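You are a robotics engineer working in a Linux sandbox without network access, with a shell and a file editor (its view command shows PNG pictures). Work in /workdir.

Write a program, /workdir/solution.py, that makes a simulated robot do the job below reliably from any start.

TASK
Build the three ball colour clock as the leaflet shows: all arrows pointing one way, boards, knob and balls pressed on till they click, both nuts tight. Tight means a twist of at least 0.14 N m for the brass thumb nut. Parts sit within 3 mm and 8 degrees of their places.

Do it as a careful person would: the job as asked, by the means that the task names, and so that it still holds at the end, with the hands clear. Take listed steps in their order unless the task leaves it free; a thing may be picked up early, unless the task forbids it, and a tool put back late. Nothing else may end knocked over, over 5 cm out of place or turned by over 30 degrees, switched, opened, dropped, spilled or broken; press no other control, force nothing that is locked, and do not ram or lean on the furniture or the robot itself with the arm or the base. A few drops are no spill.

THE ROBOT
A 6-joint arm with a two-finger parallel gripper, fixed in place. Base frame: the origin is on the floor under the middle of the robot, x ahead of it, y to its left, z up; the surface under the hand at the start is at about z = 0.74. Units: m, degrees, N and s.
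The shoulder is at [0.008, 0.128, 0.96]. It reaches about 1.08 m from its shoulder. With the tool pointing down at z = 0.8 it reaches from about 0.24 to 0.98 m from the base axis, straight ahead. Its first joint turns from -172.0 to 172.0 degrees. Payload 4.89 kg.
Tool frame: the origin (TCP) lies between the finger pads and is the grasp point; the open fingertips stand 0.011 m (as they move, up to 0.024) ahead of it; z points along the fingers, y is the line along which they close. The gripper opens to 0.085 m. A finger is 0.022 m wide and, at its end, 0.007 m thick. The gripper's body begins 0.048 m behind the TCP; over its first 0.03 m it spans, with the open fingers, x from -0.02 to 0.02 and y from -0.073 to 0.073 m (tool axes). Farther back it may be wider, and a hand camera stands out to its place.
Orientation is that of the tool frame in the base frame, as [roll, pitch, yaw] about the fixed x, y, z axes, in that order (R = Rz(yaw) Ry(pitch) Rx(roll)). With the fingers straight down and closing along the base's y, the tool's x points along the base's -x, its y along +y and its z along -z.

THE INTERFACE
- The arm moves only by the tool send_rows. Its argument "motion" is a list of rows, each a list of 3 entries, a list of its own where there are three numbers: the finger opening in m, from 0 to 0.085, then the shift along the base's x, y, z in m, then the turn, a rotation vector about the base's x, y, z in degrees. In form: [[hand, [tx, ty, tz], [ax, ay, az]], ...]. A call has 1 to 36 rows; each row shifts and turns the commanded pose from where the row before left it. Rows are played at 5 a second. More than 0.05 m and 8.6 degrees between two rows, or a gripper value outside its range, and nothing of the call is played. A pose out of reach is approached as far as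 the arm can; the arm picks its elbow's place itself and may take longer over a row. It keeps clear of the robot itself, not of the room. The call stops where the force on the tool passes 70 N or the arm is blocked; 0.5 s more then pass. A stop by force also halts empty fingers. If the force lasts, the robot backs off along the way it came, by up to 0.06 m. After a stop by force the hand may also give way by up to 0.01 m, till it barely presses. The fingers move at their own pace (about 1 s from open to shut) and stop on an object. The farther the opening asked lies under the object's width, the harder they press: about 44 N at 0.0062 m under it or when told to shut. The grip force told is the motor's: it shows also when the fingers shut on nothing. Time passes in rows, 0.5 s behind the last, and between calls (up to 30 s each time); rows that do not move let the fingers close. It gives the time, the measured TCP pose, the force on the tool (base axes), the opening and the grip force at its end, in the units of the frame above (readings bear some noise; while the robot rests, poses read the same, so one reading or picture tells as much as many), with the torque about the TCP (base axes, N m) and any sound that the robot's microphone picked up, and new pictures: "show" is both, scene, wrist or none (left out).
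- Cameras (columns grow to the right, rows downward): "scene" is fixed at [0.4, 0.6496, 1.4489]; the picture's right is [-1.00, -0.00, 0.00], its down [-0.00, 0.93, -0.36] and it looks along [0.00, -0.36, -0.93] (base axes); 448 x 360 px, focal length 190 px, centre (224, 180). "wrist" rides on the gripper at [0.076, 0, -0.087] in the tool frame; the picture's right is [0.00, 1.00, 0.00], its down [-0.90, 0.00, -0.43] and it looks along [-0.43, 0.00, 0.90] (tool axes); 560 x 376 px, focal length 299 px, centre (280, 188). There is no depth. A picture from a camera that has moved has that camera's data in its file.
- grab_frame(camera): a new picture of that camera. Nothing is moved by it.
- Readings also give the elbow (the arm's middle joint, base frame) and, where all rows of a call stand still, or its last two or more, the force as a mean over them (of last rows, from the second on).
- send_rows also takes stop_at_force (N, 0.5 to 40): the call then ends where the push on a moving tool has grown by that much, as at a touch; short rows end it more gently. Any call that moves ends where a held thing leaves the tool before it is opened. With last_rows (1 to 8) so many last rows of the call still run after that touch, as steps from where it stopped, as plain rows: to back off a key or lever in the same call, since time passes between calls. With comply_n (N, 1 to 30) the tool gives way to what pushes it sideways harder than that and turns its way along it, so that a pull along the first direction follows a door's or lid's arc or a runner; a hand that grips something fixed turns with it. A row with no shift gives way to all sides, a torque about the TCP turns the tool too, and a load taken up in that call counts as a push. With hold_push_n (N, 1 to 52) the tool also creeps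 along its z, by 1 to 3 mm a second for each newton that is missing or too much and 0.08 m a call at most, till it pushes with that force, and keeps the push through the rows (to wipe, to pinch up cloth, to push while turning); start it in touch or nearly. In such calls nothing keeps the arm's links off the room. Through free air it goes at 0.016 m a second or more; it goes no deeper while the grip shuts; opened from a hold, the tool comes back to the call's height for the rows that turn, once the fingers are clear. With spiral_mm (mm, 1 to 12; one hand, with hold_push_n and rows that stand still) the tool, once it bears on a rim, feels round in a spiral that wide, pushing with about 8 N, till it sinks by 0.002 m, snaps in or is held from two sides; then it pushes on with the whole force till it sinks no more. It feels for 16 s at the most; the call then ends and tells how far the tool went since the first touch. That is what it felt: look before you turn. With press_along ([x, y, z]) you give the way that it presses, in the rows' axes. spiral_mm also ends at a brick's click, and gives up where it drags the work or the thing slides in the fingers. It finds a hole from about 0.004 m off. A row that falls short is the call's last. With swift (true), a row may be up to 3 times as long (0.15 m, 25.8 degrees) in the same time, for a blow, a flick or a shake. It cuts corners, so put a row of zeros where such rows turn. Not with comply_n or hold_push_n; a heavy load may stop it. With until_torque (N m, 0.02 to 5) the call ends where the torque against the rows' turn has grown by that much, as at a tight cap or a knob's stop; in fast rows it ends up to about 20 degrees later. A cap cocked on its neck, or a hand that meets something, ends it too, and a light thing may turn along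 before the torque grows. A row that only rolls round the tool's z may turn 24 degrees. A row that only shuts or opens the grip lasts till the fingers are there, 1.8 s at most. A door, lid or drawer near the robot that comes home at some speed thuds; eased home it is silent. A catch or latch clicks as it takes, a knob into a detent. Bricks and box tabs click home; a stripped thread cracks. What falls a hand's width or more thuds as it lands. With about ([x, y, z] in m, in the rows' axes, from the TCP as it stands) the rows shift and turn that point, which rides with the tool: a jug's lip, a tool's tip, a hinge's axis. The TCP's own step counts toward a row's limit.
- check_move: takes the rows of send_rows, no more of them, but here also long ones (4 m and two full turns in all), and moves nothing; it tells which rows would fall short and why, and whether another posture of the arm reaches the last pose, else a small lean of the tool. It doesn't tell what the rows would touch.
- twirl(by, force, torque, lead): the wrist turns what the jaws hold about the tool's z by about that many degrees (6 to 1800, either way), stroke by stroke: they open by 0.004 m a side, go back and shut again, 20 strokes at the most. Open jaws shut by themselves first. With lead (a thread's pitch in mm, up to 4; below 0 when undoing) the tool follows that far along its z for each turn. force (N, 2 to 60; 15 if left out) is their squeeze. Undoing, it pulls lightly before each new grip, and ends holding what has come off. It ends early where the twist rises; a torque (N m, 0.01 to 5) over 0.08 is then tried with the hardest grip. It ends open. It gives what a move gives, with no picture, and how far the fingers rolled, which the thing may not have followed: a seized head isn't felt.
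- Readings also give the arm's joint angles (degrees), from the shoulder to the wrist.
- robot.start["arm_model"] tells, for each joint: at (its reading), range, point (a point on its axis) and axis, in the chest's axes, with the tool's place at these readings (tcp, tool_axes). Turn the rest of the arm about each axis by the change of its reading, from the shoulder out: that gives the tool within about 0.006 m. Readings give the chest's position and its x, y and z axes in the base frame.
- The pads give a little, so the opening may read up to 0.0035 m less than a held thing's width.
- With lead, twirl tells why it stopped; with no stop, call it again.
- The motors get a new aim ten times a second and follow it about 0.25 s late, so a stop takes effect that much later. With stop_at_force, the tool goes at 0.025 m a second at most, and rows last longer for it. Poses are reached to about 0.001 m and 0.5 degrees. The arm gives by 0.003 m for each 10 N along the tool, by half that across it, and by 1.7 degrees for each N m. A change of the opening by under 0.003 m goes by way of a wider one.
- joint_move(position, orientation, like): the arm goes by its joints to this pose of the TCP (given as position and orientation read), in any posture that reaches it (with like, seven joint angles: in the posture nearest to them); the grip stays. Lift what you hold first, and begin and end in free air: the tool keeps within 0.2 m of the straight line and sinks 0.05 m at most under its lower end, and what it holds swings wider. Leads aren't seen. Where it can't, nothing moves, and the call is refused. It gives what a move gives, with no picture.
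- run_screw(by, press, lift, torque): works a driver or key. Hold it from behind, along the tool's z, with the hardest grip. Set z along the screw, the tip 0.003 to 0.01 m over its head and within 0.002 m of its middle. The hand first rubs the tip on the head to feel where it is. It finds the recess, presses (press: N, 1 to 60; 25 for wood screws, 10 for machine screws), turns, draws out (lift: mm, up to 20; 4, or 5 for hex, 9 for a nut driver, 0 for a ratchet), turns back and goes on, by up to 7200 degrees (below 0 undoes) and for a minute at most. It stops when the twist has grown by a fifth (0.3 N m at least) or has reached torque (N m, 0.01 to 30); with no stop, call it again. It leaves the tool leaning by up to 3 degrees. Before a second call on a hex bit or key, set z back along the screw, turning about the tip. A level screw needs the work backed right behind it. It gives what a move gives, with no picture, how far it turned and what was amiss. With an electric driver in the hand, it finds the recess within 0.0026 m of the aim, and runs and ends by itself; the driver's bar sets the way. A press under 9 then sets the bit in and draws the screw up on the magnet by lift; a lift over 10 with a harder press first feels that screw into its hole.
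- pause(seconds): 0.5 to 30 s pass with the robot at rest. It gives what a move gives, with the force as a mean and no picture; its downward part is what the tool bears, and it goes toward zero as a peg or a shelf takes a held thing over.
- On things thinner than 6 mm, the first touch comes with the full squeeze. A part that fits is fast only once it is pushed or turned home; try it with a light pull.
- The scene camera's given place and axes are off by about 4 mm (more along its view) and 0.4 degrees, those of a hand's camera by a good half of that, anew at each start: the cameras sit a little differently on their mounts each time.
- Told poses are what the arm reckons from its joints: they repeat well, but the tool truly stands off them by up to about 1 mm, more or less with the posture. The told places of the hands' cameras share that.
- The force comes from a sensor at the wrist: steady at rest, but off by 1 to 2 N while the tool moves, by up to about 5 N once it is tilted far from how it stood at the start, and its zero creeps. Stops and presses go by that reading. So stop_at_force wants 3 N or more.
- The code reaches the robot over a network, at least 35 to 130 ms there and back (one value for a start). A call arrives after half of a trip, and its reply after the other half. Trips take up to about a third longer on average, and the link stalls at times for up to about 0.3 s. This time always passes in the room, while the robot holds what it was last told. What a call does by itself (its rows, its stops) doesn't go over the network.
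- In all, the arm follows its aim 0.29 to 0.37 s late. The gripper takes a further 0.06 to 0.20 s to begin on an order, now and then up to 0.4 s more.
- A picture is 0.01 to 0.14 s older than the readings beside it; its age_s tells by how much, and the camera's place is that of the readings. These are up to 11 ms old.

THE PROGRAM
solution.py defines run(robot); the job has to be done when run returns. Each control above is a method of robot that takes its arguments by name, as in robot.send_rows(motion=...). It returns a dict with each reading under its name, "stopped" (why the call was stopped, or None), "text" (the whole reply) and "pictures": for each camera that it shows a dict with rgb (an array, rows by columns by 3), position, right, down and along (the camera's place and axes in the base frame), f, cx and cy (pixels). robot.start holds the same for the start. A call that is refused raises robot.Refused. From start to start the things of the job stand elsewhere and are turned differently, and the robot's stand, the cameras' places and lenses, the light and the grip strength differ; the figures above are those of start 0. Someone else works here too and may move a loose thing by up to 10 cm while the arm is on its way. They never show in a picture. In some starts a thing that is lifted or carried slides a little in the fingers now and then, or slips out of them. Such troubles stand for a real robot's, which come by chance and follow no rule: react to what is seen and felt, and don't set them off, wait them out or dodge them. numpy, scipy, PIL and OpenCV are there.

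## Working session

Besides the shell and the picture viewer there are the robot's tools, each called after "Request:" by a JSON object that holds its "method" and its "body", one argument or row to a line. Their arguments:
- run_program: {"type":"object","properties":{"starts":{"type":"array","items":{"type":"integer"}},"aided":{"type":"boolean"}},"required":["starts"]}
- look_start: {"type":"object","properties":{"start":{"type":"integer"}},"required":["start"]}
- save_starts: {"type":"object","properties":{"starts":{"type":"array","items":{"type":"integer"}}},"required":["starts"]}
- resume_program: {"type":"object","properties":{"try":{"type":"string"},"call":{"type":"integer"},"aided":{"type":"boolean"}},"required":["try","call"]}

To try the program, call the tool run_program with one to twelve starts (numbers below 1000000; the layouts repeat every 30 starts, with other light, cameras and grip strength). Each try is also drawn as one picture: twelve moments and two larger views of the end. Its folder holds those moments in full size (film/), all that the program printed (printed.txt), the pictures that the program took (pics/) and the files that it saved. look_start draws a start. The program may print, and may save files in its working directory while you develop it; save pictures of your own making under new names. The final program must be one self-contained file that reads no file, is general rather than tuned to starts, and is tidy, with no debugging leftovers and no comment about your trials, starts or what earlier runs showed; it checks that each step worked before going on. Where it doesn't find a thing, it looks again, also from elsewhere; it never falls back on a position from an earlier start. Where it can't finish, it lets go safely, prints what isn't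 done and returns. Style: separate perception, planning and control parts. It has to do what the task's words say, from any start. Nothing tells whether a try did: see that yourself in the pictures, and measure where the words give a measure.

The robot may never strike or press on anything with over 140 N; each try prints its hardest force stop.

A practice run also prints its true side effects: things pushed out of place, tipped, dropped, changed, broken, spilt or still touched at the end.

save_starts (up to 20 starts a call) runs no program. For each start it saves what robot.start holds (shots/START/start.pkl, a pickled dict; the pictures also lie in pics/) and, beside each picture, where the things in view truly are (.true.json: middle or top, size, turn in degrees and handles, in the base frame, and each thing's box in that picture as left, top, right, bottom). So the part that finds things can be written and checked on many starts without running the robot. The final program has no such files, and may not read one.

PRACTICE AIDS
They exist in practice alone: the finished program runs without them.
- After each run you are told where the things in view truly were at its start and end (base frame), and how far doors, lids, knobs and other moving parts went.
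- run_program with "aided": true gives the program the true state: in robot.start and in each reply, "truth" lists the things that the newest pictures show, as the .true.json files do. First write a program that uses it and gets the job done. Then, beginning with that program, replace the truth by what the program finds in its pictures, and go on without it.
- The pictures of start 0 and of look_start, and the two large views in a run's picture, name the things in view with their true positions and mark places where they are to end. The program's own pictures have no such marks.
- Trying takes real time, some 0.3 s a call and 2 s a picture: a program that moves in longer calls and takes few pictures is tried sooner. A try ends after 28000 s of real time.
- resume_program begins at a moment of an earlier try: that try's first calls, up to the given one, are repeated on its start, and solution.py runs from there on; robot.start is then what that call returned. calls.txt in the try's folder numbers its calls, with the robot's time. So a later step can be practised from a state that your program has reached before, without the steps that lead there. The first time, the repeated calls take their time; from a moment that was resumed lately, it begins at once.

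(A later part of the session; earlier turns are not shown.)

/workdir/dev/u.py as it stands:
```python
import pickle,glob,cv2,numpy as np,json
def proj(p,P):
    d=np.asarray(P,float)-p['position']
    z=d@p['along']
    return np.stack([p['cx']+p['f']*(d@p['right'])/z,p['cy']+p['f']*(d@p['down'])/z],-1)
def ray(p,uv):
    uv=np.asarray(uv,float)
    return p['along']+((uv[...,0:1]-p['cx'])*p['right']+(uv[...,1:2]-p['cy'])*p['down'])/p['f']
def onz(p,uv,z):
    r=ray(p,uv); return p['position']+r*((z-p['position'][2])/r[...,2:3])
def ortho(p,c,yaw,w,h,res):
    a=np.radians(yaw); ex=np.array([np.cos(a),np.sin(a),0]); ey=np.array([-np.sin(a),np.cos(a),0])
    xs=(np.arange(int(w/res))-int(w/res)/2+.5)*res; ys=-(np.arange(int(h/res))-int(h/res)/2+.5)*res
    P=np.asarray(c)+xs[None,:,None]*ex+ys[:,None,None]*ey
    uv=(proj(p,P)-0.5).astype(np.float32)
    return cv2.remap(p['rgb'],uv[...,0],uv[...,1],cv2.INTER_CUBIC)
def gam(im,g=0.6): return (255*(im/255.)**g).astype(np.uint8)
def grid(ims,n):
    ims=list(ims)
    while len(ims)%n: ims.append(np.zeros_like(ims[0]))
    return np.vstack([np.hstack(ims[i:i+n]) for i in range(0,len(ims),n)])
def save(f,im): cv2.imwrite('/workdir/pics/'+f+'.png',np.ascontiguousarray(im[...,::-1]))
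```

Request:
{"method": "run_program", "body": {
  "starts": [270,272,274,276,280,283,284,287,289,292,296,299],
  "aided": false
}}

```text
start 270: the program ran to its end; ended at 1270 s after 504 calls; force stops 0; side effects: none; picture: runs/040_start270/film.png
truly, at the start (base frame, m): clock kit base middle [0.455, 0.467, 0.769], turned -45.0 degrees; black ball bar middle [0.362, 0.373, 0.765], turned -45.0 degrees; cream spacer middle [0.385, 0.767, 0.749], turned 44.0 degrees; blue controller board middle [0.226, 0.646, 0.76], turned -44.0 degrees; red timekeeper board middle [0.132, 0.622, 0.746], turned -102.0 degrees; green lamp board middle [0.221, 0.474, 0.755], turned 72.0 degrees; green lamp board middle [0.147, 0.704, 0.747], turned -7.0 degrees; green lamp board middle [0.141, 0.528, 0.755], turned -84.0 degrees; brass thumb nut middle [0.555, 0.508, 0.749], turned -178.0 degrees; brass thumb nut middle [0.471, 0.255, 0.755], turned -55.0 degrees; white diffuser ball middle [0.73, 0.238, 0.76], turned 110.0 degrees; white diffuser ball middle [0.449, 0.164, 0.76], turned 125.0 degrees; white diffuser ball middle [0.755, 0.376, 0.76], turned -33.0 degrees; grey project board middle [0.42, 0.431, 0.749], turned -45.0 degrees; colour clock leaflet middle [0.634, 0.67, 0.873], turned -50.0 degrees
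truly, at the end (base frame, m): clock kit base middle [0.455, 0.466, 0.769], turned -45.0 degrees; black ball bar middle [0.477, 0.488, 0.782], turned -45.0 degrees; blue controller board middle [0.408, 0.469, 0.77], turned -45.0 degrees; red timekeeper board middle [0.475, 0.401, 0.763], turned -45.0 degrees; orange setting knob middle [0.422, 0.454, 0.78], turned 163.0 degrees; brass thumb nut middle [0.544, 0.42, 0.788], turned -65.0 degrees; brass thumb nut middle [0.409, 0.555, 0.788], turned 106.0 degrees; white diffuser ball middle [0.477, 0.488, 0.801], turned 64.0 degrees; white diffuser ball middle [0.444, 0.52, 0.801], turned 4.0 degrees; white diffuser ball middle [0.51, 0.455, 0.801], turned -3.0 degrees; grey project board middle [0.42, 0.431, 0.749], turned -45.0 degrees; colour clock leaflet middle [0.634, 0.67, 0.873], turned -50.0 degrees
right green board: the part is no longer there
The clock is built.

start 272: the program ran to its end; ended at 1575 s after 613 calls; force stops 0; side effects: none; picture: runs/040_start272/film.png
truly, at the start (base frame, m): clock kit base middle [0.385, 0.537, 0.769], turned -45.0 degrees; black ball bar middle [0.256, 0.434, 0.761], turned 157.0 degrees; cream spacer middle [0.368, 0.712, 0.749], turned 112.0 degrees; cream spacer middle [0.258, 0.623, 0.757], turned -42.0 degrees; blue controller board middle [0.154, 0.88, 0.752], turned -113.0 degrees; red timekeeper board middle [0.143, 0.576, 0.754], turned -102.0 degrees; green lamp board middle [0.182, 0.606, 0.755], turned 150.0 degrees; green lamp board middle [0.284, 0.705, 0.755], turned -165.0 degrees; green lamp board middle [0.18, 0.752, 0.755], turned -108.0 degrees; orange setting knob middle [0.057, 0.791, 0.747], turned -36.0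 degrees; brass thumb nut middle [0.651, 0.41, 0.749], turned 167.0 degrees; brass thumb nut middle [0.519, 0.195, 0.747], turned 70.0 degrees; white diffuser ball middle [0.706, 0.296, 0.757], turned 36.0 degrees; white diffuser ball middle [0.643, 0.514, 0.757], turned -152.0 degrees; white diffuser ball middle [0.458, 0.371, 0.768], turned -2.0 degrees
truly, at the end (base frame, m): clock kit base middle [0.385, 0.537, 0.769], turned -45.0 degrees; black ball bar middle [0.406, 0.558, 0.782], turned 135.0 degrees; blue controller board middle [0.337, 0.539, 0.77], turned -45.0 degrees; red timekeeper board middle [0.404, 0.472, 0.763], turned -45.0 degrees; orange setting knob middle [0.351, 0.525, 0.78], turned -15.0 degrees; brass thumb nut middle [0.474, 0.491, 0.788], turned 30.0 degrees; brass thumb nut middle [0.338, 0.626, 0.788], turned 34.0 degrees; white diffuser ball middle [0.439, 0.526, 0.801], turned 107.0 degrees; white diffuser ball middle [0.373, 0.591, 0.801], turned -54.0 degrees; white diffuser ball middle [0.406, 0.558, 0.801], turned 73.0 degrees; grey project board middle [0.349, 0.502, 0.749], turned -45.0 degrees; colour clock leaflet middle [0.586, 0.725, 0.873], turned -38.0 degrees
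middle green board: the part is no longer there
The clock is built.

start 274: the program ran to its end; ended at 1725 s after 684 calls; force stops 0; side effects: none; picture: runs/040_start274/film.png
truly, at the start (base frame, m): clock kit base middle [0.385, 0.608, 0.769], turned -45.0 degrees; black ball bar middle [0.274, 0.493, 0.761], turned -69.0 degrees; blue controller board middle [0.098, 0.591, 0.756], turned 143.0 degrees; red timekeeper board middle [0.166, 0.834, 0.754], turned 59.0 degrees; green lamp board middle [0.078, 0.807, 0.747], turned 155.0 degrees; green lamp board middle [0.087, 0.74, 0.755], turned -64.0 degrees; green lamp board middle [0.217, 0.68, 0.755], turned -147.0 degrees; brass thumb nut middle [0.468, 0.27, 0.755], turned -55.0 degrees; brass thumb nut middle [0.524, 0.306, 0.755], turned 66.0 degrees; white diffuser ball middle [0.357, 0.323, 0.76], turned 165.0 degrees; white diffuser ball middle [0.742, 0.553, 0.76], turned -95.0 degrees; white diffuser ball middle [0.589, 0.433, 0.768], turned -127.0 degrees
truly, at the end (base frame, m): clock kit base middle [0.385, 0.608, 0.769], turned -45.0 degrees; black ball bar middle [0.406, 0.629, 0.782], turned 135.0 degrees; blue controller board middle [0.337, 0.61, 0.77], turned -45.0 degrees; red timekeeper board middle [0.405, 0.543, 0.763], turned -45.0 degrees; orange setting knob middle [0.351, 0.596, 0.78], turned 33.0 degrees; brass thumb nut middle [0.474, 0.561, 0.788], turned -26.0 degrees; brass thumb nut middle [0.338, 0.697, 0.788], turned 117.0 degrees; white diffuser ball middle [0.374, 0.661, 0.801], turned -75.0 degrees; white diffuser ball middle [0.439, 0.597, 0.801], turned -119.0 degrees; white diffuser ball middle [0.406, 0.629, 0.801], turned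 -82.0 degrees; colour clock leaflet middle [0.556, 0.763, 0.873], turned -38.0 degrees; grey project board middle [0.349, 0.573, 0.749], turned -45.0 degrees
blue board: the part slipped out of the fingers
right ball: the part doesn't go on
right ball: the part doesn't go on
The clock is built.

start 276: the program ran to its end; ended at 1303 s after 495 calls; force stops 0; side effects: none; picture: runs/040_start276/film.png
truly, at the start (base frame, m): clock kit base middle [0.526, 0.608, 0.769], turned -45.0 degrees; black ball bar middle [0.433, 0.515, 0.765], turned -45.0 degrees; cream spacer middle [0.425, 0.388, 0.749], turned 165.0 degrees; cream spacer middle [0.367, 0.446, 0.749], turned 37.0 degrees; blue controller board middle [0.369, 0.774, 0.76], turned -39.0 degrees; red timekeeper board middle [0.361, 0.885, 0.754], turned -153.0 degrees; green lamp board middle [0.164, 0.782, 0.747], turned -24.0 degrees; green lamp board middle [0.231, 0.894, 0.747], turned -102.0 degrees; green lamp board middle [0.532, 0.741, 0.751], turned -45.0 degrees; orange setting knob middle [0.309, 0.528, 0.747], turned -41.0 degrees; brass thumb nut middle [0.299, 0.602, 0.755], turned -134.0 degrees; brass thumb nut middle [0.564, 0.344, 0.755], turned -45.0 degrees; white diffuser ball middle [0.518, 0.302, 0.76], turned 155.0 degrees; white diffuser ball middle [0.464, 0.348, 0.76], turned -129.0 degrees; white diffuser ball middle [0.652, 0.506, 0.768], turned -144.0 degrees; grey project board middle [0.491, 0.573, 0.749], turned -45.0 degrees
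truly, at the end (base frame, m): clock kit base middle [0.526, 0.608, 0.769], turned -45.0 degrees; black ball bar middle [0.547, 0.629, 0.782], turned -45.0 degrees; blue controller board middle [0.479, 0.61, 0.77], turned -45.0 degrees; red timekeeper board middle [0.546, 0.543, 0.764], turned -44.0 degrees; orange setting knob middle [0.493, 0.596, 0.78], turned -40.0 degrees; brass thumb nut middle [0.479, 0.697, 0.788], turned 37.0 degrees; brass thumb nut middle [0.615, 0.562, 0.788], turned 66.0 degrees; white diffuser ball middle [0.58, 0.597, 0.801], turned -25.0 degrees; white diffuser ball middle [0.547, 0.629, 0.801], turned 97.0 degrees; white diffuser ball middle [0.514, 0.662, 0.801], turned -53.0 degrees; grey project board middle [0.491, 0.573, 0.749], turned -45.0 degrees; colour clock leaflet middle [0.697, 0.821, 0.873], turned -37.0 degrees
The clock is built.

start 280: the program ran to its end; ended at 2142 s after 825 calls; force stops 0; side effects: none; picture: runs/040_start280/film.png
truly, at the start (base frame, m): clock kit base middle [0.385, 0.467, 0.769], turned -45.0 degrees; black ball bar middle [0.291, 0.332, 0.762], turned -77.0 degrees; blue controller board middle [0.186, 0.573, 0.76], turned -14.0 degrees; red timekeeper board middle [0.221, 0.753, 0.75], turned 2.0 degrees; green lamp board middle [0.225, 0.511, 0.755], turned -128.0 degrees; green lamp board middle [0.302, 0.713, 0.747], turned -136.0 degrees; green lamp board middle [0.014, 0.657, 0.747], turned -25.0 degrees; brass thumb nut middle [0.627, 0.337, 0.755], turned 87.0 degrees; brass thumb nut middle [0.524, 0.194, 0.755], turned -137.0 degrees; white diffuser ball middle [0.577, 0.387, 0.768], turned -164.0 degrees; white diffuser ball middle [0.701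, 0.179, 0.76], turned -102.0 degrees; white diffuser ball middle [0.35, 0.175, 0.76], turned 43.0 degrees
truly, at the end (base frame, m): clock kit base middle [0.384, 0.466, 0.769], turned -45.0 degrees; black ball bar middle [0.405, 0.488, 0.782], turned 135.0 degrees; blue controller board middle [0.337, 0.469, 0.77], turned -45.0 degrees; red timekeeper board middle [0.404, 0.401, 0.763], turned -45.0 degrees; orange setting knob middle [0.351, 0.455, 0.78], turned 165.0 degrees; brass thumb nut middle [0.473, 0.42, 0.788], turned 171.0 degrees; brass thumb nut middle [0.338, 0.556, 0.788], turned 6.0 degrees; white diffuser ball middle [0.372, 0.521, 0.801], turned -69.0 degrees; white diffuser ball middle [0.437, 0.455, 0.801], turned -78.0 degrees; white diffuser ball middle [0.405, 0.488, 0.801], turned -2.0 degrees; grey project board middle [0.349, 0.431, 0.749], turned -45.0 degrees; colour clock leaflet middle [0.516, 0.721, 0.873], turned -53.0 degrees
red board: the part slipped out of the fingers
left ball: the part doesn't go on
left ball: the part doesn't go on
right ball: the part doesn't go on
The clock is built.

start 283: the program ran to its end; ended at 1277 s after 487 calls; force stops 0; side effects: none; picture: runs/040_start283/film.png
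truly, at the start (base frame, m): clock kit base middle [0.561, 0.573, 0.769], turned -45.0 degrees; black ball bar middle [0.468, 0.479, 0.765], turned -45.0 degrees; cream spacer middle [0.197, 0.78, 0.749], turned 7.0 degrees; cream spacer middle [0.476, 0.897, 0.749], turned -177.0 degrees; blue controller board middle [0.345, 0.478, 0.752], turned -46.0 degrees; red timekeeper board middle [0.486, 0.75, 0.754], turned 80.0 degrees; green lamp board middle [0.204, 0.694, 0.747], turned 111.0 degrees; green lamp board middle [0.205, 0.613, 0.747], turned 158.0 degrees; green lamp board middle [0.253, 0.559, 0.747], turned -94.0 degrees; orange setting knob middle [0.27, 0.68, 0.755], turned 154.0 degrees; white diffuser ball middle [0.673, 0.412, 0.768], turned -49.0 degrees; white diffuser ball middle [0.833, 0.427, 0.768], turned 22.0 degrees; white diffuser ball middle [0.508, 0.311, 0.76], turned 100.0 degrees
truly, at the end (base frame, m): clock kit base middle [0.562, 0.573, 0.769], turned -45.0 degrees; black ball bar middle [0.583, 0.594, 0.782], turned -45.0 degrees; blue controller board middle [0.514, 0.575, 0.77], turned -45.0 degrees; red timekeeper board middle [0.581, 0.508, 0.763], turned -45.0 degrees; orange setting knob middle [0.528, 0.561, 0.78], turned 67.0 degrees; brass thumb nut middle [0.515, 0.662, 0.788], turned 52.0 degrees; brass thumb nut middle [0.651, 0.526, 0.788], turned -22.0 degrees; white diffuser ball middle [0.615, 0.562, 0.801], turned 162.0 degrees; white diffuser ball middle [0.583, 0.594, 0.801], turned -172.0 degrees; white diffuser ball middle [0.55, 0.626, 0.801], turned -80.0 degrees; grey project board middle [0.526, 0.537, 0.749], turned -45.0 degrees; colour clock leaflet middle [0.767, 0.747, 0.873], turned -53.0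 degrees
The clock is built.

start 284: the program ran to its end; ended at 1477 s after 579 calls; force stops 0; side effects: none; picture: runs/040_start284/film.png
truly, at the start (base frame, m): clock kit base middle [0.503, 0.605, 0.769], turned 140.0 degrees; black ball bar middle [0.379, 0.518, 0.762], turned 152.0 degrees; cream spacer middle [0.163, 0.795, 0.749], turned -146.0 degrees; cream spacer middle [0.421, 0.826, 0.757], turned -169.0 degrees; blue controller board middle [0.248, 0.849, 0.76], turned -142.0 degrees; red timekeeper board middle [0.171, 0.71, 0.754], turned -165.0 degrees; green lamp board middle [0.563, 0.693, 0.755], turned 134.0 degrees; green lamp board middle [0.234, 0.718, 0.755], turned -83.0 degrees; green lamp board middle [0.322, 0.885, 0.755], turned -153.0 degrees; orange setting knob middle [0.367, 0.911, 0.748], turned 127.0 degrees; brass thumb nut middle [0.672, 0.421, 0.755], turned -157.0 degrees; brass thumb nut middle [0.544, 0.31, 0.75], turned -29.0 degrees; white diffuser ball middle [0.801, 0.552, 0.76], turned -56.0 degrees; white diffuser ball middle [0.675, 0.322, 0.76], turned 21.0 degrees; white diffuser ball middle [0.48, 0.362, 0.76], turned -139.0 degrees
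truly, at the end (base frame, m): clock kit base middle [0.503, 0.605, 0.769], turned 140.0 degrees; black ball bar middle [0.484, 0.582, 0.782], turned 140.0 degrees; blue controller board middle [0.551, 0.607, 0.77], turned 140.0 degrees; red timekeeper board middle [0.477, 0.667, 0.763], turned 140.0 degrees; orange setting knob middle [0.535, 0.62, 0.78], turned -29.0 degrees; brass thumb nut middle [0.558, 0.52, 0.788], turned 76.0 degrees; brass thumb nut middle [0.41, 0.643, 0.788], turned -115.0 degrees; white diffuser ball middle [0.519, 0.553, 0.801], turned 10.0 degrees; white diffuser ball middle [0.484, 0.582, 0.801], turned -168.0 degrees; white diffuser ball middle [0.448, 0.611, 0.801], turned 166.0 degrees; grey project board middle [0.455, 0.608, 0.749], turned -45.0 degrees; colour clock leaflet middle [0.657, 0.858, 0.873], turned -55.0 degrees
The clock is built.

start 287: the program ran to its end; ended at 1287 s after 491 calls; force stops 0; side effects: none; picture: runs/040_start287/film.png
truly, at the start (base frame, m): clock kit base middle [0.455, 0.467, 0.769], turned -45.0 degrees; black ball bar middle [0.192, 0.605, 0.755], turned -44.0 degrees; blue controller board middle [0.38, 0.64, 0.76], turned -132.0 degrees; red timekeeper board middle [0.264, 0.404, 0.754], turned -8.0 degrees; green lamp board middle [0.427, 0.24, 0.755], turned -114.0 degrees; green lamp board middle [0.151, 0.494, 0.753], turned -8.0 degrees; green lamp board middle [0.213, 0.753, 0.747], turned 18.0 degrees; orange setting knob middle [0.295, 0.766, 0.747], turned -86.0 degrees; brass thumb nut middle [0.726, 0.26, 0.747], turned -73.0 degrees; white diffuser ball middle [0.612, 0.41, 0.768], turned -69.0 degrees; white diffuser ball middle [0.664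, 0.279, 0.768], turned -118.0 degrees; white diffuser ball middle [0.496, 0.231, 0.768], turned -115.0 degrees
truly, at the end (base frame, m): clock kit base middle [0.455, 0.467, 0.769], turned -45.0 degrees; black ball bar middle [0.476, 0.488, 0.782], turned 135.0 degrees; blue controller board middle [0.407, 0.469, 0.77], turned -45.0 degrees; red timekeeper board middle [0.475, 0.402, 0.763], turned -45.0 degrees; orange setting knob middle [0.422, 0.454, 0.78], turned 44.0 degrees; brass thumb nut middle [0.544, 0.42, 0.788], turned -136.0 degrees; brass thumb nut middle [0.408, 0.555, 0.788], turned -146.0 degrees; white diffuser ball middle [0.443, 0.52, 0.801], turned -23.0 degrees; white diffuser ball middle [0.476, 0.488, 0.801], turned -73.0 degrees; white diffuser ball middle [0.509, 0.455, 0.801], turned -40.0 degrees; grey project board middle [0.42, 0.431, 0.749], turned -45.0 degrees; colour clock leaflet middle [0.552, 0.738, 0.873], turned -38.0 degrees
The clock is built.

start 289: the program ran to its end; ended at 1520 s after 614 calls; force stops 0; side effects: none; picture: runs/040_start289/film.png
truly, at the start (base frame, m): clock kit base middle [0.526, 0.467, 0.769], turned -45.0 degrees; black ball bar middle [0.248, 0.438, 0.747], turned 137.0 degrees; blue controller board middle [0.315, 0.692, 0.76], turned 129.0 degrees; brass thumb nut middle [0.778, 0.249, 0.751], turned -132.0 degrees; brass thumb nut middle [0.807, 0.325, 0.749], turned -104.0 degrees; white diffuser ball middle [0.608, 0.279, 0.768], turned -47.0 degrees; white diffuser ball middle [0.766, 0.114, 0.76], turned 11.0 degrees; white diffuser ball middle [0.542, 0.132, 0.76], turned -119.0 degrees; grey project board middle [0.491, 0.431, 0.749], turned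 -45.0 degrees; colour clock leaflet middle [0.699, 0.682, 0.873], turned -31.0 degrees
truly, at the end (base frame, m): clock kit base middle [0.526, 0.467, 0.769], turned -45.0 degrees; black ball bar middle [0.547, 0.488, 0.782], turned 135.0 degrees; blue controller board middle [0.479, 0.469, 0.77], turned -45.0 degrees; red timekeeper board middle [0.546, 0.402, 0.764], turned -45.0 degrees; orange setting knob middle [0.493, 0.455, 0.78], turned -156.0 degrees; brass thumb nut middle [0.615, 0.42, 0.788], turned -43.0 degrees; brass thumb nut middle [0.479, 0.556, 0.788], turned 129.0 degrees; white diffuser ball middle [0.579, 0.456, 0.801], turned 13.0 degrees; white diffuser ball middle [0.515, 0.521, 0.801], turned 99.0 degrees; white diffuser ball middle [0.547, 0.488, 0.801], turned -164.0 degrees; grey project board middle [0.491, 0.431, 0.749], turned -45.0 degrees; colour clock leaflet middle [0.699, 0.682, 0.873], turned -31.0 degrees
middle green board: the part is no longer there
The clock is built.

start 292: the program ran to its end; ended at 1751 s after 666 calls; force stops 0; side effects: none; picture: runs/040_start292/film.png
truly, at the start (base frame, m): clock kit base middle [0.526, 0.537, 0.769], turned -45.0 degrees; black ball bar middle [0.408, 0.381, 0.754], turned 140.0 degrees; cream spacer middle [0.334, 0.643, 0.757], turned 25.0 degrees; cream spacer middle [0.247, 0.79, 0.749], turned 154.0 degrees; blue controller board middle [0.196, 0.741, 0.752], turned 78.0 degrees; red timekeeper board middle [0.442, 0.775, 0.746], turned -90.0 degrees; green lamp board middle [0.31, 0.732, 0.755], turned 51.0 degrees; green lamp board middle [0.111, 0.664, 0.747], turned 77.0 degrees; green lamp board middle [0.297, 0.842, 0.747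], turned 112.0 degrees; orange setting knob middle [0.249, 0.552, 0.755], turned -156.0 degrees; brass thumb nut middle [0.369, 0.543, 0.755], turned 58.0 degrees; brass thumb nut middle [0.735, 0.473, 0.751], turned 134.0 degrees; white diffuser ball middle [0.794, 0.197, 0.76], turned 52.0 degrees; white diffuser ball middle [0.544, 0.354, 0.768], turned 43.0 degrees; white diffuser ball middle [0.655, 0.419, 0.768], turned -64.0 degrees; grey project board middle [0.491, 0.502, 0.749], turned -45.0 degrees
truly, at the end (base frame, m): clock kit base middle [0.526, 0.538, 0.769], turned -45.0 degrees; black ball bar middle [0.547, 0.559, 0.782], turned -45.0 degrees; blue controller board middle [0.479, 0.54, 0.77], turned -45.0 degrees; red timekeeper board middle [0.546, 0.472, 0.763], turned -45.0 degrees; orange setting knob middle [0.493, 0.525, 0.78], turned -45.0 degrees; brass thumb nut middle [0.479, 0.627, 0.788], turned 100.0 degrees; brass thumb nut middle [0.615, 0.491, 0.788], turned -98.0 degrees; white diffuser ball middle [0.514, 0.592, 0.801], turned 8.0 degrees; white diffuser ball middle [0.579, 0.527, 0.801], turned -163.0 degrees; white diffuser ball middle [0.547, 0.559, 0.801], turned 11.0 degrees; grey project board middle [0.491, 0.502, 0.749], turned -45.0 degrees; colour clock leaflet middle [0.754, 0.712, 0.873], turned -62.0 degrees
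right ball: the part doesn't go on
The clock is built.

start 296: the program ran to its end; ended at 1387 s after 550 calls; force stops 0; side effects: none; picture: runs/040_start296/film.png
truly, at the start (base frame, m): clock kit base middle [0.491, 0.431, 0.769], turned -45.0 degrees; black ball bar middle [0.397, 0.338, 0.765], turned -45.0 degrees; blue controller board middle [0.343, 0.568, 0.76], turned -23.0 degrees; green lamp board middle [0.301, 0.494, 0.755], turned -47.0 degrees; brass thumb nut middle [0.518, 0.27, 0.755], turned -36.0 degrees; brass thumb nut middle [0.508, 0.109, 0.747], turned -114.0 degrees; white diffuser ball middle [0.598, 0.112, 0.768], turned 1.0 degrees; white diffuser ball middle [0.85, 0.139, 0.76], turned -12.0 degrees; white diffuser ball middle [0.667, 0.156, 0.768], turned 130.0 degrees; grey project board middle [0.455, 0.396, 0.749], turned -45.0 degrees; colour clock leaflet middle [0.758, 0.529, 0.873], turned -41.0 degrees
truly, at the end (base frame, m): clock kit base middle [0.49, 0.431, 0.769], turned -45.0 degrees; black ball bar middle [0.512, 0.452, 0.782], turned -45.0 degrees; blue controller board middle [0.443, 0.433, 0.77], turned -45.0 degrees; red timekeeper board middle [0.51, 0.366, 0.763], turned -45.0 degrees; orange setting knob middle [0.457, 0.419, 0.78], turned 34.0 degrees; brass thumb nut middle [0.444, 0.52, 0.788], turned 10.0 degrees; brass thumb nut middle [0.579, 0.385, 0.788], turned 127.0 degrees; white diffuser ball middle [0.512, 0.452, 0.801], turned -135.0 degrees; white diffuser ball middle [0.479, 0.484, 0.801], turned 83.0 degrees; white diffuser ball middle [0.544, 0.419, 0.801], turned 100.0 degrees; grey project board middle [0.455, 0.396, 0.749], turned -45.0 degrees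; colour clock leaflet middle [0.758, 0.529, 0.873], turned -41.0 degrees
left ball: the part doesn't go on
The clock is built.

start 299: the program ran to its end; ended at 1423 s after 561 calls; force stops 0; side effects: none; picture: runs/040_start299/film.png
truly, at the start (base frame, m): clock kit base middle [0.346, 0.583, 0.769], turned 144.0 degrees; black ball bar middle [0.108, 0.538, 0.754], turned -52.0 degrees; cream spacer middle [0.196, 0.427, 0.747], turned 127.0 degrees; cream spacer middle [0.255, 0.871, 0.749], turned -146.0 degrees; blue controller board middle [0.032, 0.74, 0.757], turned -30.0 degrees; red timekeeper board middle [0.097, 0.857, 0.746], turned 38.0 degrees; green lamp board middle [0.197, 0.879, 0.747], turned -112.0 degrees; green lamp board middle [-0.013, 0.624, 0.747], turned -33.0 degrees; green lamp board middle [0.137, 0.621, 0.755], turned -18.0 degrees; brass thumb nut middle [0.43, 0.417, 0.755], turned -68.0 degrees; brass thumb nut middle [0.231, 0.39, 0.747], turned 68.0 degrees; white diffuser ball middle [0.603, 0.576, 0.759], turned 18.0 degrees; white diffuser ball middle [0.553, 0.331, 0.768], turned -157.0 degrees; white diffuser ball middle [0.445, 0.235, 0.768], turned -38.0 degrees; grey project board middle [0.314, 0.537, 0.749], turned -45.0 degrees
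truly, at the end (base frame, m): clock kit base middle [0.345, 0.582, 0.769], turned 144.0 degrees; black ball bar middle [0.328, 0.558, 0.782], turned 144.0 degrees; blue controller board middle [0.392, 0.588, 0.77], turned 144.0 degrees; red timekeeper board middle [0.315, 0.643, 0.763], turned 144.0 degrees; orange setting knob middle [0.376, 0.599, 0.78], turned -170.0 degrees; brass thumb nut middle [0.405, 0.502, 0.788], turned -162.0 degrees; brass thumb nut middle [0.25, 0.614, 0.788], turned -35.0 degrees; white diffuser ball middle [0.365, 0.531, 0.801], turned -164.0 degrees; white diffuser ball middle [0.291, 0.585, 0.801], turned 152.0 degrees; white diffuser ball middle [0.328, 0.558, 0.801], turned -73.0 degrees; grey project board middle [0.314, 0.538, 0.749], turned -45.0 degrees; colour clock leaflet middle [0.516, 0.805, 0.873], turned -43.0 degrees
The clock is built.
```

```bash
cd /workdir; cat dev/end030.py | cut -c1-260; cat dev/ver.py; grep -n "#D\|log(" solution.py
```

```text
E={
183:((.553,.524,-134),[('bar',.575,.503,.781,-134),('blue',.554,.572,.768,-134),('red',.488,.503,.763,-134),('knob',.54,.557,.779),('nut',.641,.572,.786),('nut',.507,.435,.789),('ball',.543,.47,.801),('ball',.575,.503,.8),('ball',.607,.536,.8)]),
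185:((.419,.431,-45),[('bar',.441,.451,.782,135),('blue',.372,.433,.77,-45),('red',.439,.366,.763,-45),('knob',.386,.419,.78),('nut',.373,.52,.788),('nut',.509,.384,.788),('ball',.473,.419,.801),('ball',.408,.484,.801),('ball',.441,.451,.801)]),
186:((.526,.608,-45),[('bar',.547,.63,.782,135),('blue',.479,.61,.77,-45),('red',.546,.543,.763,-44),('knob',.493,.596,.78),('nut',.615,.562,.788),('nut',.479,.697,.788),('ball',.547,.63,.801),('ball',.58,.597,.801),('ball',.515,.662,.801)]),
188:((.397,.543,-24),[('bar',.41,.571,.782,-24),('blue',.352,.528,.77,-24),('red',.439,.489,.764,-24),('knob',.371,.52,.78),('nut',.322,.609,.788),('nut',.497,.531,.788),('ball',.41,.571,.801),('ball',.368,.59,.801),('ball',.452,.553,.801)]),
190:((.384,.466,-45),[('bar',.405,.488,.782,135),('blue',.337,.468,.77,-45),('red',.404,.401,.763,-45),('knob',.351,.454,.78),('nut',.474,.42,.788),('nut',.337,.555,.788),('ball',.405,.488,.801),('ball',.372,.521,.801),('ball',.437,.456,.801)]),
192:((.491,.502,-45),[('bar',.512,.524,.782,-45),('blue',.443,.504,.77,-45),('red',.51,.437,.764,-45),('knob',.457,.49,.78),('nut',.444,.591,.788),('nut',.58,.455,.788),('ball',.544,.491,.801),('ball',.512,.524,.801),('ball',.48,.556,.801)]),
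193:((.561,.573,-45),[('bar',.583,.593,.782,-45),('blue',.514,.575,.77,-45),('red',.581,.508,.764,-46),('knob',.528,.561,.78),('nut',.651,.526,.788),('nut',.515,.662,.788),('ball',.583,.593,.801),('ball',.615,.561,.801),('ball',.55,.626,.801)]),
194:((.503,.605,140),[('bar',.485,.582,.782,140),('blue',.551,.607,.77,140),('red',.477,.668,.763,140),('knob',.535,.62,.78),('nut',.558,.521,.788),('nut',.41,.643,.788),('ball',.52,.552,.801),('ball',.449,.611,.801),('ball',.485,.582,.801)]),
195:((.455,.679,-45),[('bar',.476,.701,.782,-45),('blue',.408,.681,.77,-45),('red',.475,.614,.764,-45),('knob',.422,.667,.78),('nut',.544,.632,.788),('nut',.409,.768,.788),('ball',.509,.668,.801),('ball',.444,.733,.801),('ball',.476,.701,.801)]),
197:((.455,.466,-45),[('bar',.476,.487,.782,-45),('blue',.408,.468,.77,-45),('red',.475,.401,.763,-45),('knob',.422,.454,.78),('nut',.544,.42,.788),('nut',.408,.555,.788),('ball',.508,.454,.801),('ball',.476,.487,.801),('ball',.444,.52,.801)]),
201:((.414,.544,-56),[('bar',.439,.561,.782,124),('blue',.367,.555,.77,-56),('red',.421,.476,.764,-55),('knob',.379,.538,.78),('nut',.493,.482,.788),('nut',.384,.64,.788),('ball',.465,.523,.801),('ball',.413,.599,.801),('ball',.439,.561,.801)]),
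204:((.443,.482,151),[('bar',.428,.457,.782,-29),('blue',.489,.494,.77,151),('red',.406,.54,.763,151),('knob',.472,.503,.78),('nut',.345,.503,.788),('nut',.513,.41,.788),('ball',.428,.457,.801),('ball',.468,.435,.801),('ball',.388,.479,.801)]),
}
import sys,importlib
from u import *
from PIL import Image
import os
run=sys.argv[1]; E=importlib.import_module('end'+run).E
S={'bar':[(0,30,782)],'blue':[(-35,-32,770)],'red':[(60,-32,763.3)],'knob':[(-15,-32,779.5)],'nut':[(-96,30,788),(96,30,788)],'ball':[(x,30,800.5) for x in(-46,0,46)]}
a,b=[],[]
for n,(base,parts) in E.items():
    c,s=np.cos(np.radians(base[2])),np.sin(np.radians(base[2])); worst=0; wy=0
    for p in parts:
        d=(np.array(p[1:3])-base[:2])*1000; q=np.array([c*d[0]+s*d[1],-s*d[0]+c*d[1],p[3]*1000])
        worst=max(worst,min(np.linalg.norm(q-t) for t in S[p[0]]))
        if len(p)>4: wy=max(wy,abs((p[4]-base[2]+90)%180-90) if p[0]=='bar' else abs((p[4]-base[2]+180)%360-180))
    pics=[]
    for f in sorted(glob.glob(f'/workdir/runs/{run}_start{n}/pics/*_wrist.json'),key=lambda f:int(os.path.basename(f).split('_')[0])):
        p={k:np.array(v) for k,v in json.load(open(f)).items()}; v=np.array([*base[:2],0.763])-p['position']
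        uv=proj(p,[*base[:2],0.763])
        if abs(np.linalg.norm(v)-0.26)<0.006 and np.linalg.norm(uv-[280,137])<12: p['rgb']=np.array(Image.open(f[:-4]+'png').convert('RGB')); pics.append(p)
    print(n,'worst offset mm %.1f'%worst,'worst turn',wy,'overviews',len(pics))
    def o(p):
        im=gam(ortho(p,[*base[:2],0.768],base[2],0.25,0.15,0.0006),0.8).copy(); cv2.putText(im,str(n),(4,16),0,0.55,(255,0,255),2); return im
    a.append(o(pics[len(pics)>=15 and int(sys.argv[2]) or 6])); b.append(o(pics[-1]))
save('a',grid(a,3)); save('b',grid(b,3))
461:        dv, du = np.gradient(np.log(self.smooth + 25), axis=(0, 1))
656:    return np.log(rgb.sum(-1) + 20)
738:    change = np.log(rgb + 12) - np.log(behind + 12)
760:        shades = np.log(cv2.GaussianBlur(view.smooth, (0, 0), 0.8) + 12)
776:        now, then = np.log(view.smooth + 25), np.log(earlier.sample(earlier.pixel(points)) + 25)
```

```bash
cd /workdir/dev; cat > end040.py <<'E'
E={
270:((.455,.466,-45),[('bar',.477,.488,.782,-45),('blue',.408,.469,.77,-45),('red',.475,.401,.763,-45),('knob',.422,.454,.78),('nut',.544,.42,.788),('nut',.409,.555,.788),('ball',.477,.488,.801),('ball',.444,.52,.801),('ball',.51,.455,.801)]),
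272:((.385,.537,-45),[('bar',.406,.558,.782,135),('blue',.337,.539,.77,-45),('red',.404,.472,.763,-45),('knob',.351,.525,.78),('nut',.474,.491,.788),('nut',.338,.626,.788),('ball',.439,.526,.801),('ball',.373,.591,.801),('ball',.406,.558,.801)]),
274:((.385,.608,-45),[('bar',.406,.629,.782,135),('blue',.337,.61,.77,-45),('red',.405,.543,.763,-45),('knob',.351,.596,.78),('nut',.474,.561,.788),('nut',.338,.697,.788),('ball',.374,.661,.801),('ball',.439,.597,.801),('ball',.406,.629,.801)]),
276:((.526,.608,-45),[('bar',.547,.629,.782,-45),('blue',.479,.61,.77,-45),('red',.546,.543,.764,-44),('knob',.493,.596,.78),('nut',.479,.697,.788),('nut',.615,.562,.788),('ball',.58,.597,.801),('ball',.547,.629,.801),('ball',.514,.662,.801)]),
280:((.384,.466,-45),[('bar',.405,.488,.782,135),('blue',.337,.469,.77,-45),('red',.404,.401,.763,-45),('knob',.351,.455,.78),('nut',.473,.42,.788),('nut',.338,.556,.788),('ball',.372,.521,.801),('ball',.437,.455,.801),('ball',.405,.488,.801)]),
283:((.562,.573,-45),[('bar',.583,.594,.782,-45),('blue',.514,.575,.77,-45),('red',.581,.508,.763,-45),('knob',.528,.561,.78),('nut',.515,.662,.788),('nut',.651,.526,.788),('ball',.615,.562,.801),('ball',.583,.594,.801),('ball',.55,.626,.801)]),
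284:((.503,.605,140),[('bar',.484,.582,.782,140),('blue',.551,.607,.77,140),('red',.477,.667,.763,140),('knob',.535,.62,.78),('nut',.558,.52,.788),('nut',.41,.643,.788),('ball',.519,.553,.801),('ball',.484,.582,.801),('ball',.448,.611,.801)]),
287:((.455,.467,-45),[('bar',.476,.488,.782,135),('blue',.407,.469,.77,-45),('red',.475,.402,.763,-45),('knob',.422,.454,.78),('nut',.544,.42,.788),('nut',.408,.555,.788),('ball',.443,.52,.801),('ball',.476,.488,.801),('ball',.509,.455,.801)]),
289:((.526,.467,-45),[('bar',.547,.488,.782,135),('blue',.479,.469,.77,-45),('red',.546,.402,.764,-45),('knob',.493,.455,.78),('nut',.615,.42,.788),('nut',.479,.556,.788),('ball',.579,.456,.801),('ball',.515,.521,.801),('ball',.547,.488,.801)]),
292:((.526,.538,-45),[('bar',.547,.559,.782,-45),('blue',.479,.54,.77,-45),('red',.546,.472,.763,-45),('knob',.493,.525,.78),('nut',.479,.627,.788),('nut',.615,.491,.788),('ball',.514,.592,.801),('ball',.579,.527,.801),('ball',.547,.559,.801)]),
296:((.49,.431,-45),[('bar',.512,.452,.782,-45),('blue',.443,.433,.77,-45),('red',.51,.366,.763,-45),('knob',.457,.419,.78),('nut',.444,.52,.788),('nut',.579,.385,.788),('ball',.512,.452,.801),('ball',.479,.484,.801),('ball',.544,.419,.801)]),
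299:((.345,.582,144),[('bar',.328,.558,.782,144),('blue',.392,.588,.77,144),('red',.315,.643,.763,144),('knob',.376,.599,.78),('nut',.405,.502,.788),('nut',.25,.614,.788),('ball',.365,.531,.801),('ball',.291,.585,.801),('ball',.328,.558,.801)]),
}
E
export OMP_NUM_THREADS=1; rm -f ../pics/a.png ../pics/b.png; timeout 200 python3 ver.py 040 8
```

```text
270 worst offset mm 1.4 worst turn 0 overviews 15
272 worst offset mm 0.9 worst turn 0 overviews 15
274 worst offset mm 0.9 worst turn 0 overviews 16
276 worst offset mm 0.9 worst turn 1 overviews 15
280 worst offset mm 1.5 worst turn 0 overviews 16
283 worst offset mm 1.1 worst turn 0 overviews 15
284 worst offset mm 1.3 worst turn 0 overviews 15
287 worst offset mm 1.1 worst turn 0 overviews 15
289 worst offset mm 0.9 worst turn 0 overviews 15
292 worst offset mm 1.1 worst turn 0 overviews 15
296 worst offset mm 1.0 worst turn 0 overviews 15
299 worst offset mm 1.0 worst turn 0 overviews 15
```

View /workdir/pics/a.png

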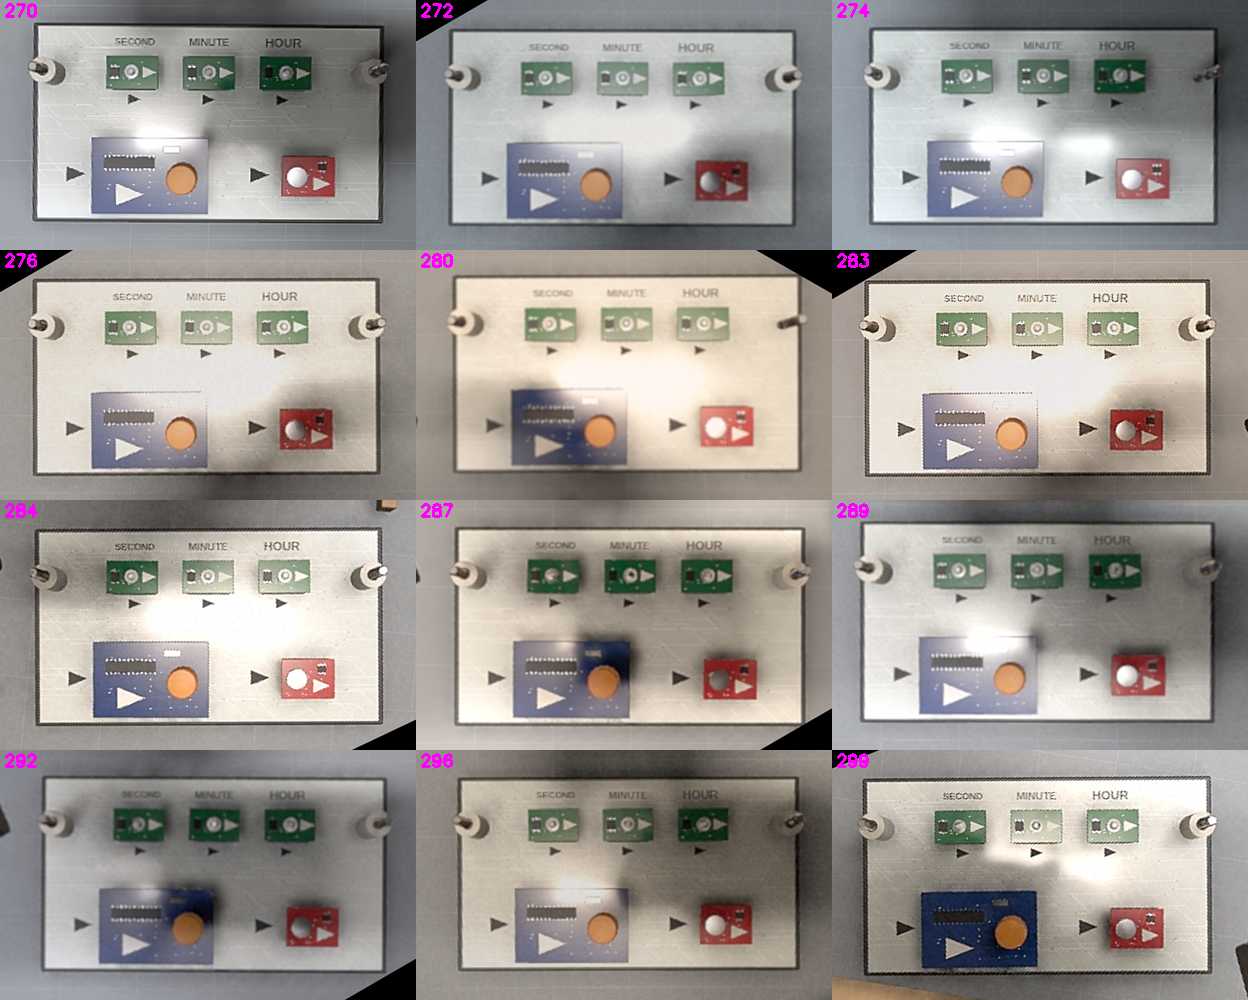

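View /workdir/pics/b.png

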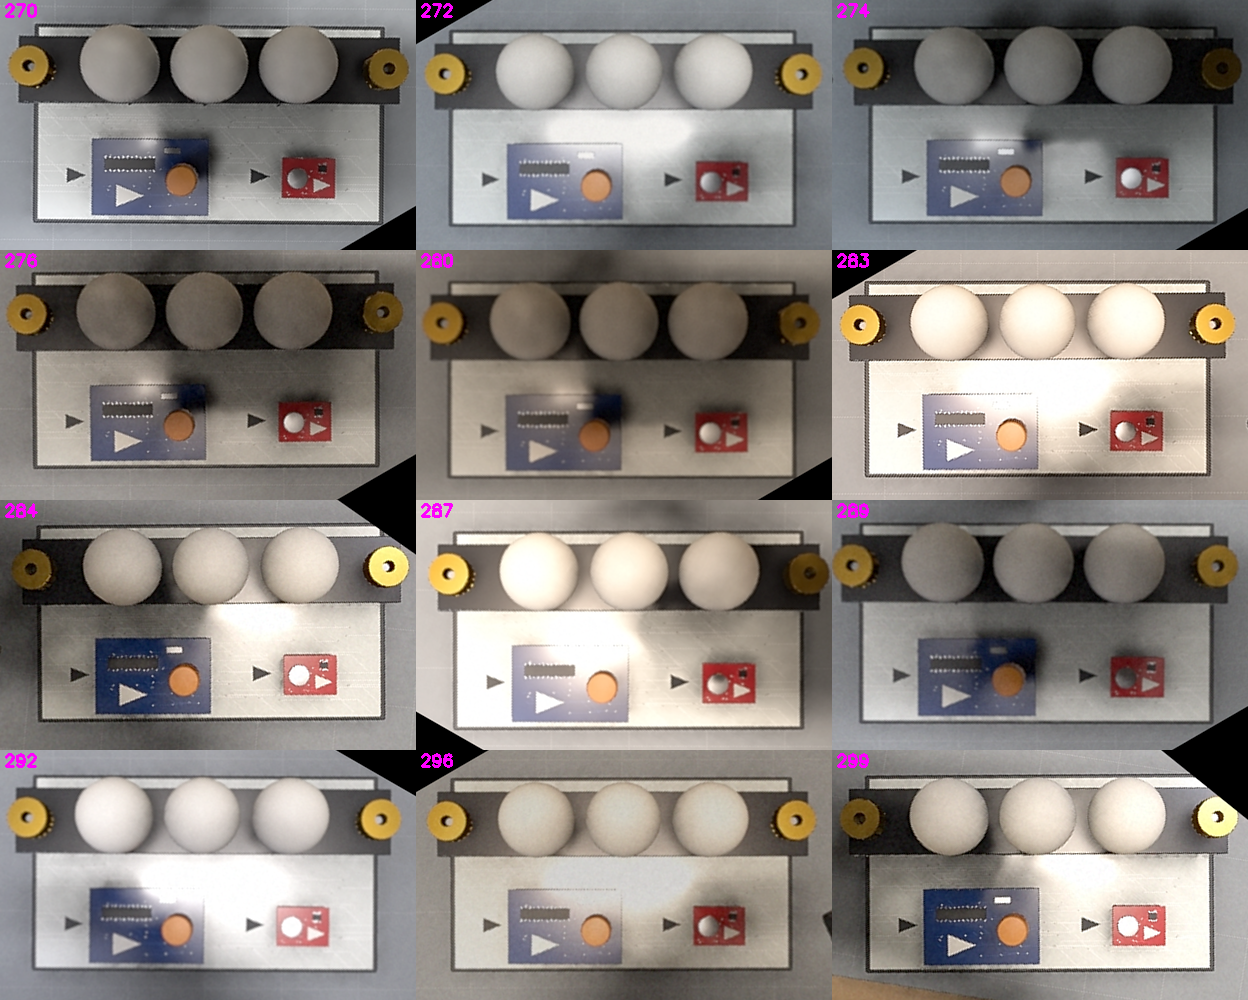

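```bash
cd /workdir/dev; python3 - <<'E'
from end040 import E
open('end040b.py','w').write('E=%r'%{k:E[k] for k in (274,280)})
E
sed "s/'end'+run/'end'+run+'b'/; s/grid(a,3)/grid(a,2)/; s/; save('b',grid(b,3))//" ver.py > ver3.py; rm -f ../pics/a.png; OMP_NUM_THREADS=1 timeout 100 python3 ver3.py 040 9; cd ..; cmp solution.py runs/040_start270/solution.py && echo "solution.py is the file that ran"; python3 dev/chk.py; grep -n "open(\|pickle\|truth\|^import\|^from" solution.py; grep -n "#" solution.py; grep -n -i "trial\|earlier run\|start [0-9]\|debug" solution.py
```

```text
274 worst offset mm 0.9 worst turn 0 overviews 16
280 worst offset mm 1.5 worst turn 0 overviews 16
solution.py is the file that ran
undefined set()
unused ['_', 'run']
unknown attrs set()
long [] lines 2388
6:import contextlib
7:import functools
8:import itertools
10:import cv2
11:import numpy as np
12:from scipy import ndimage
13:from scipy.spatial.transform import Rotation
19:# ======================================================================== geometry
111:# ======================================================================== the kit's drawing
433:# ======================================================================== perception: pictures and edges
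631:# ======================================================================== perception: finding things
1137:# ======================================================================== planning: the bench and the hand
1283:# ======================================================================== planning: the arm's reach and its ways
1448:# ======================================================================== planning: grasps and places
1678:# ======================================================================== control: the arm
1770:# ======================================================================== control: looking
1991:# ======================================================================== control: handling parts
2223:# ======================================================================== the job
```

View /workdir/pics/a.png

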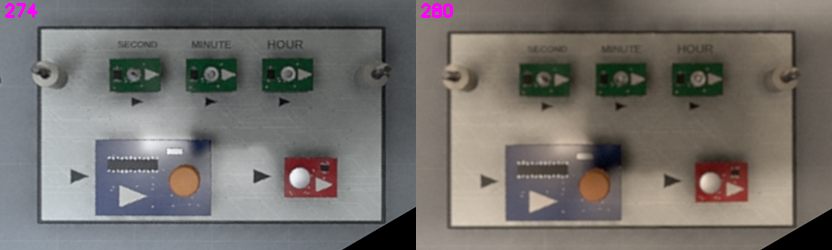

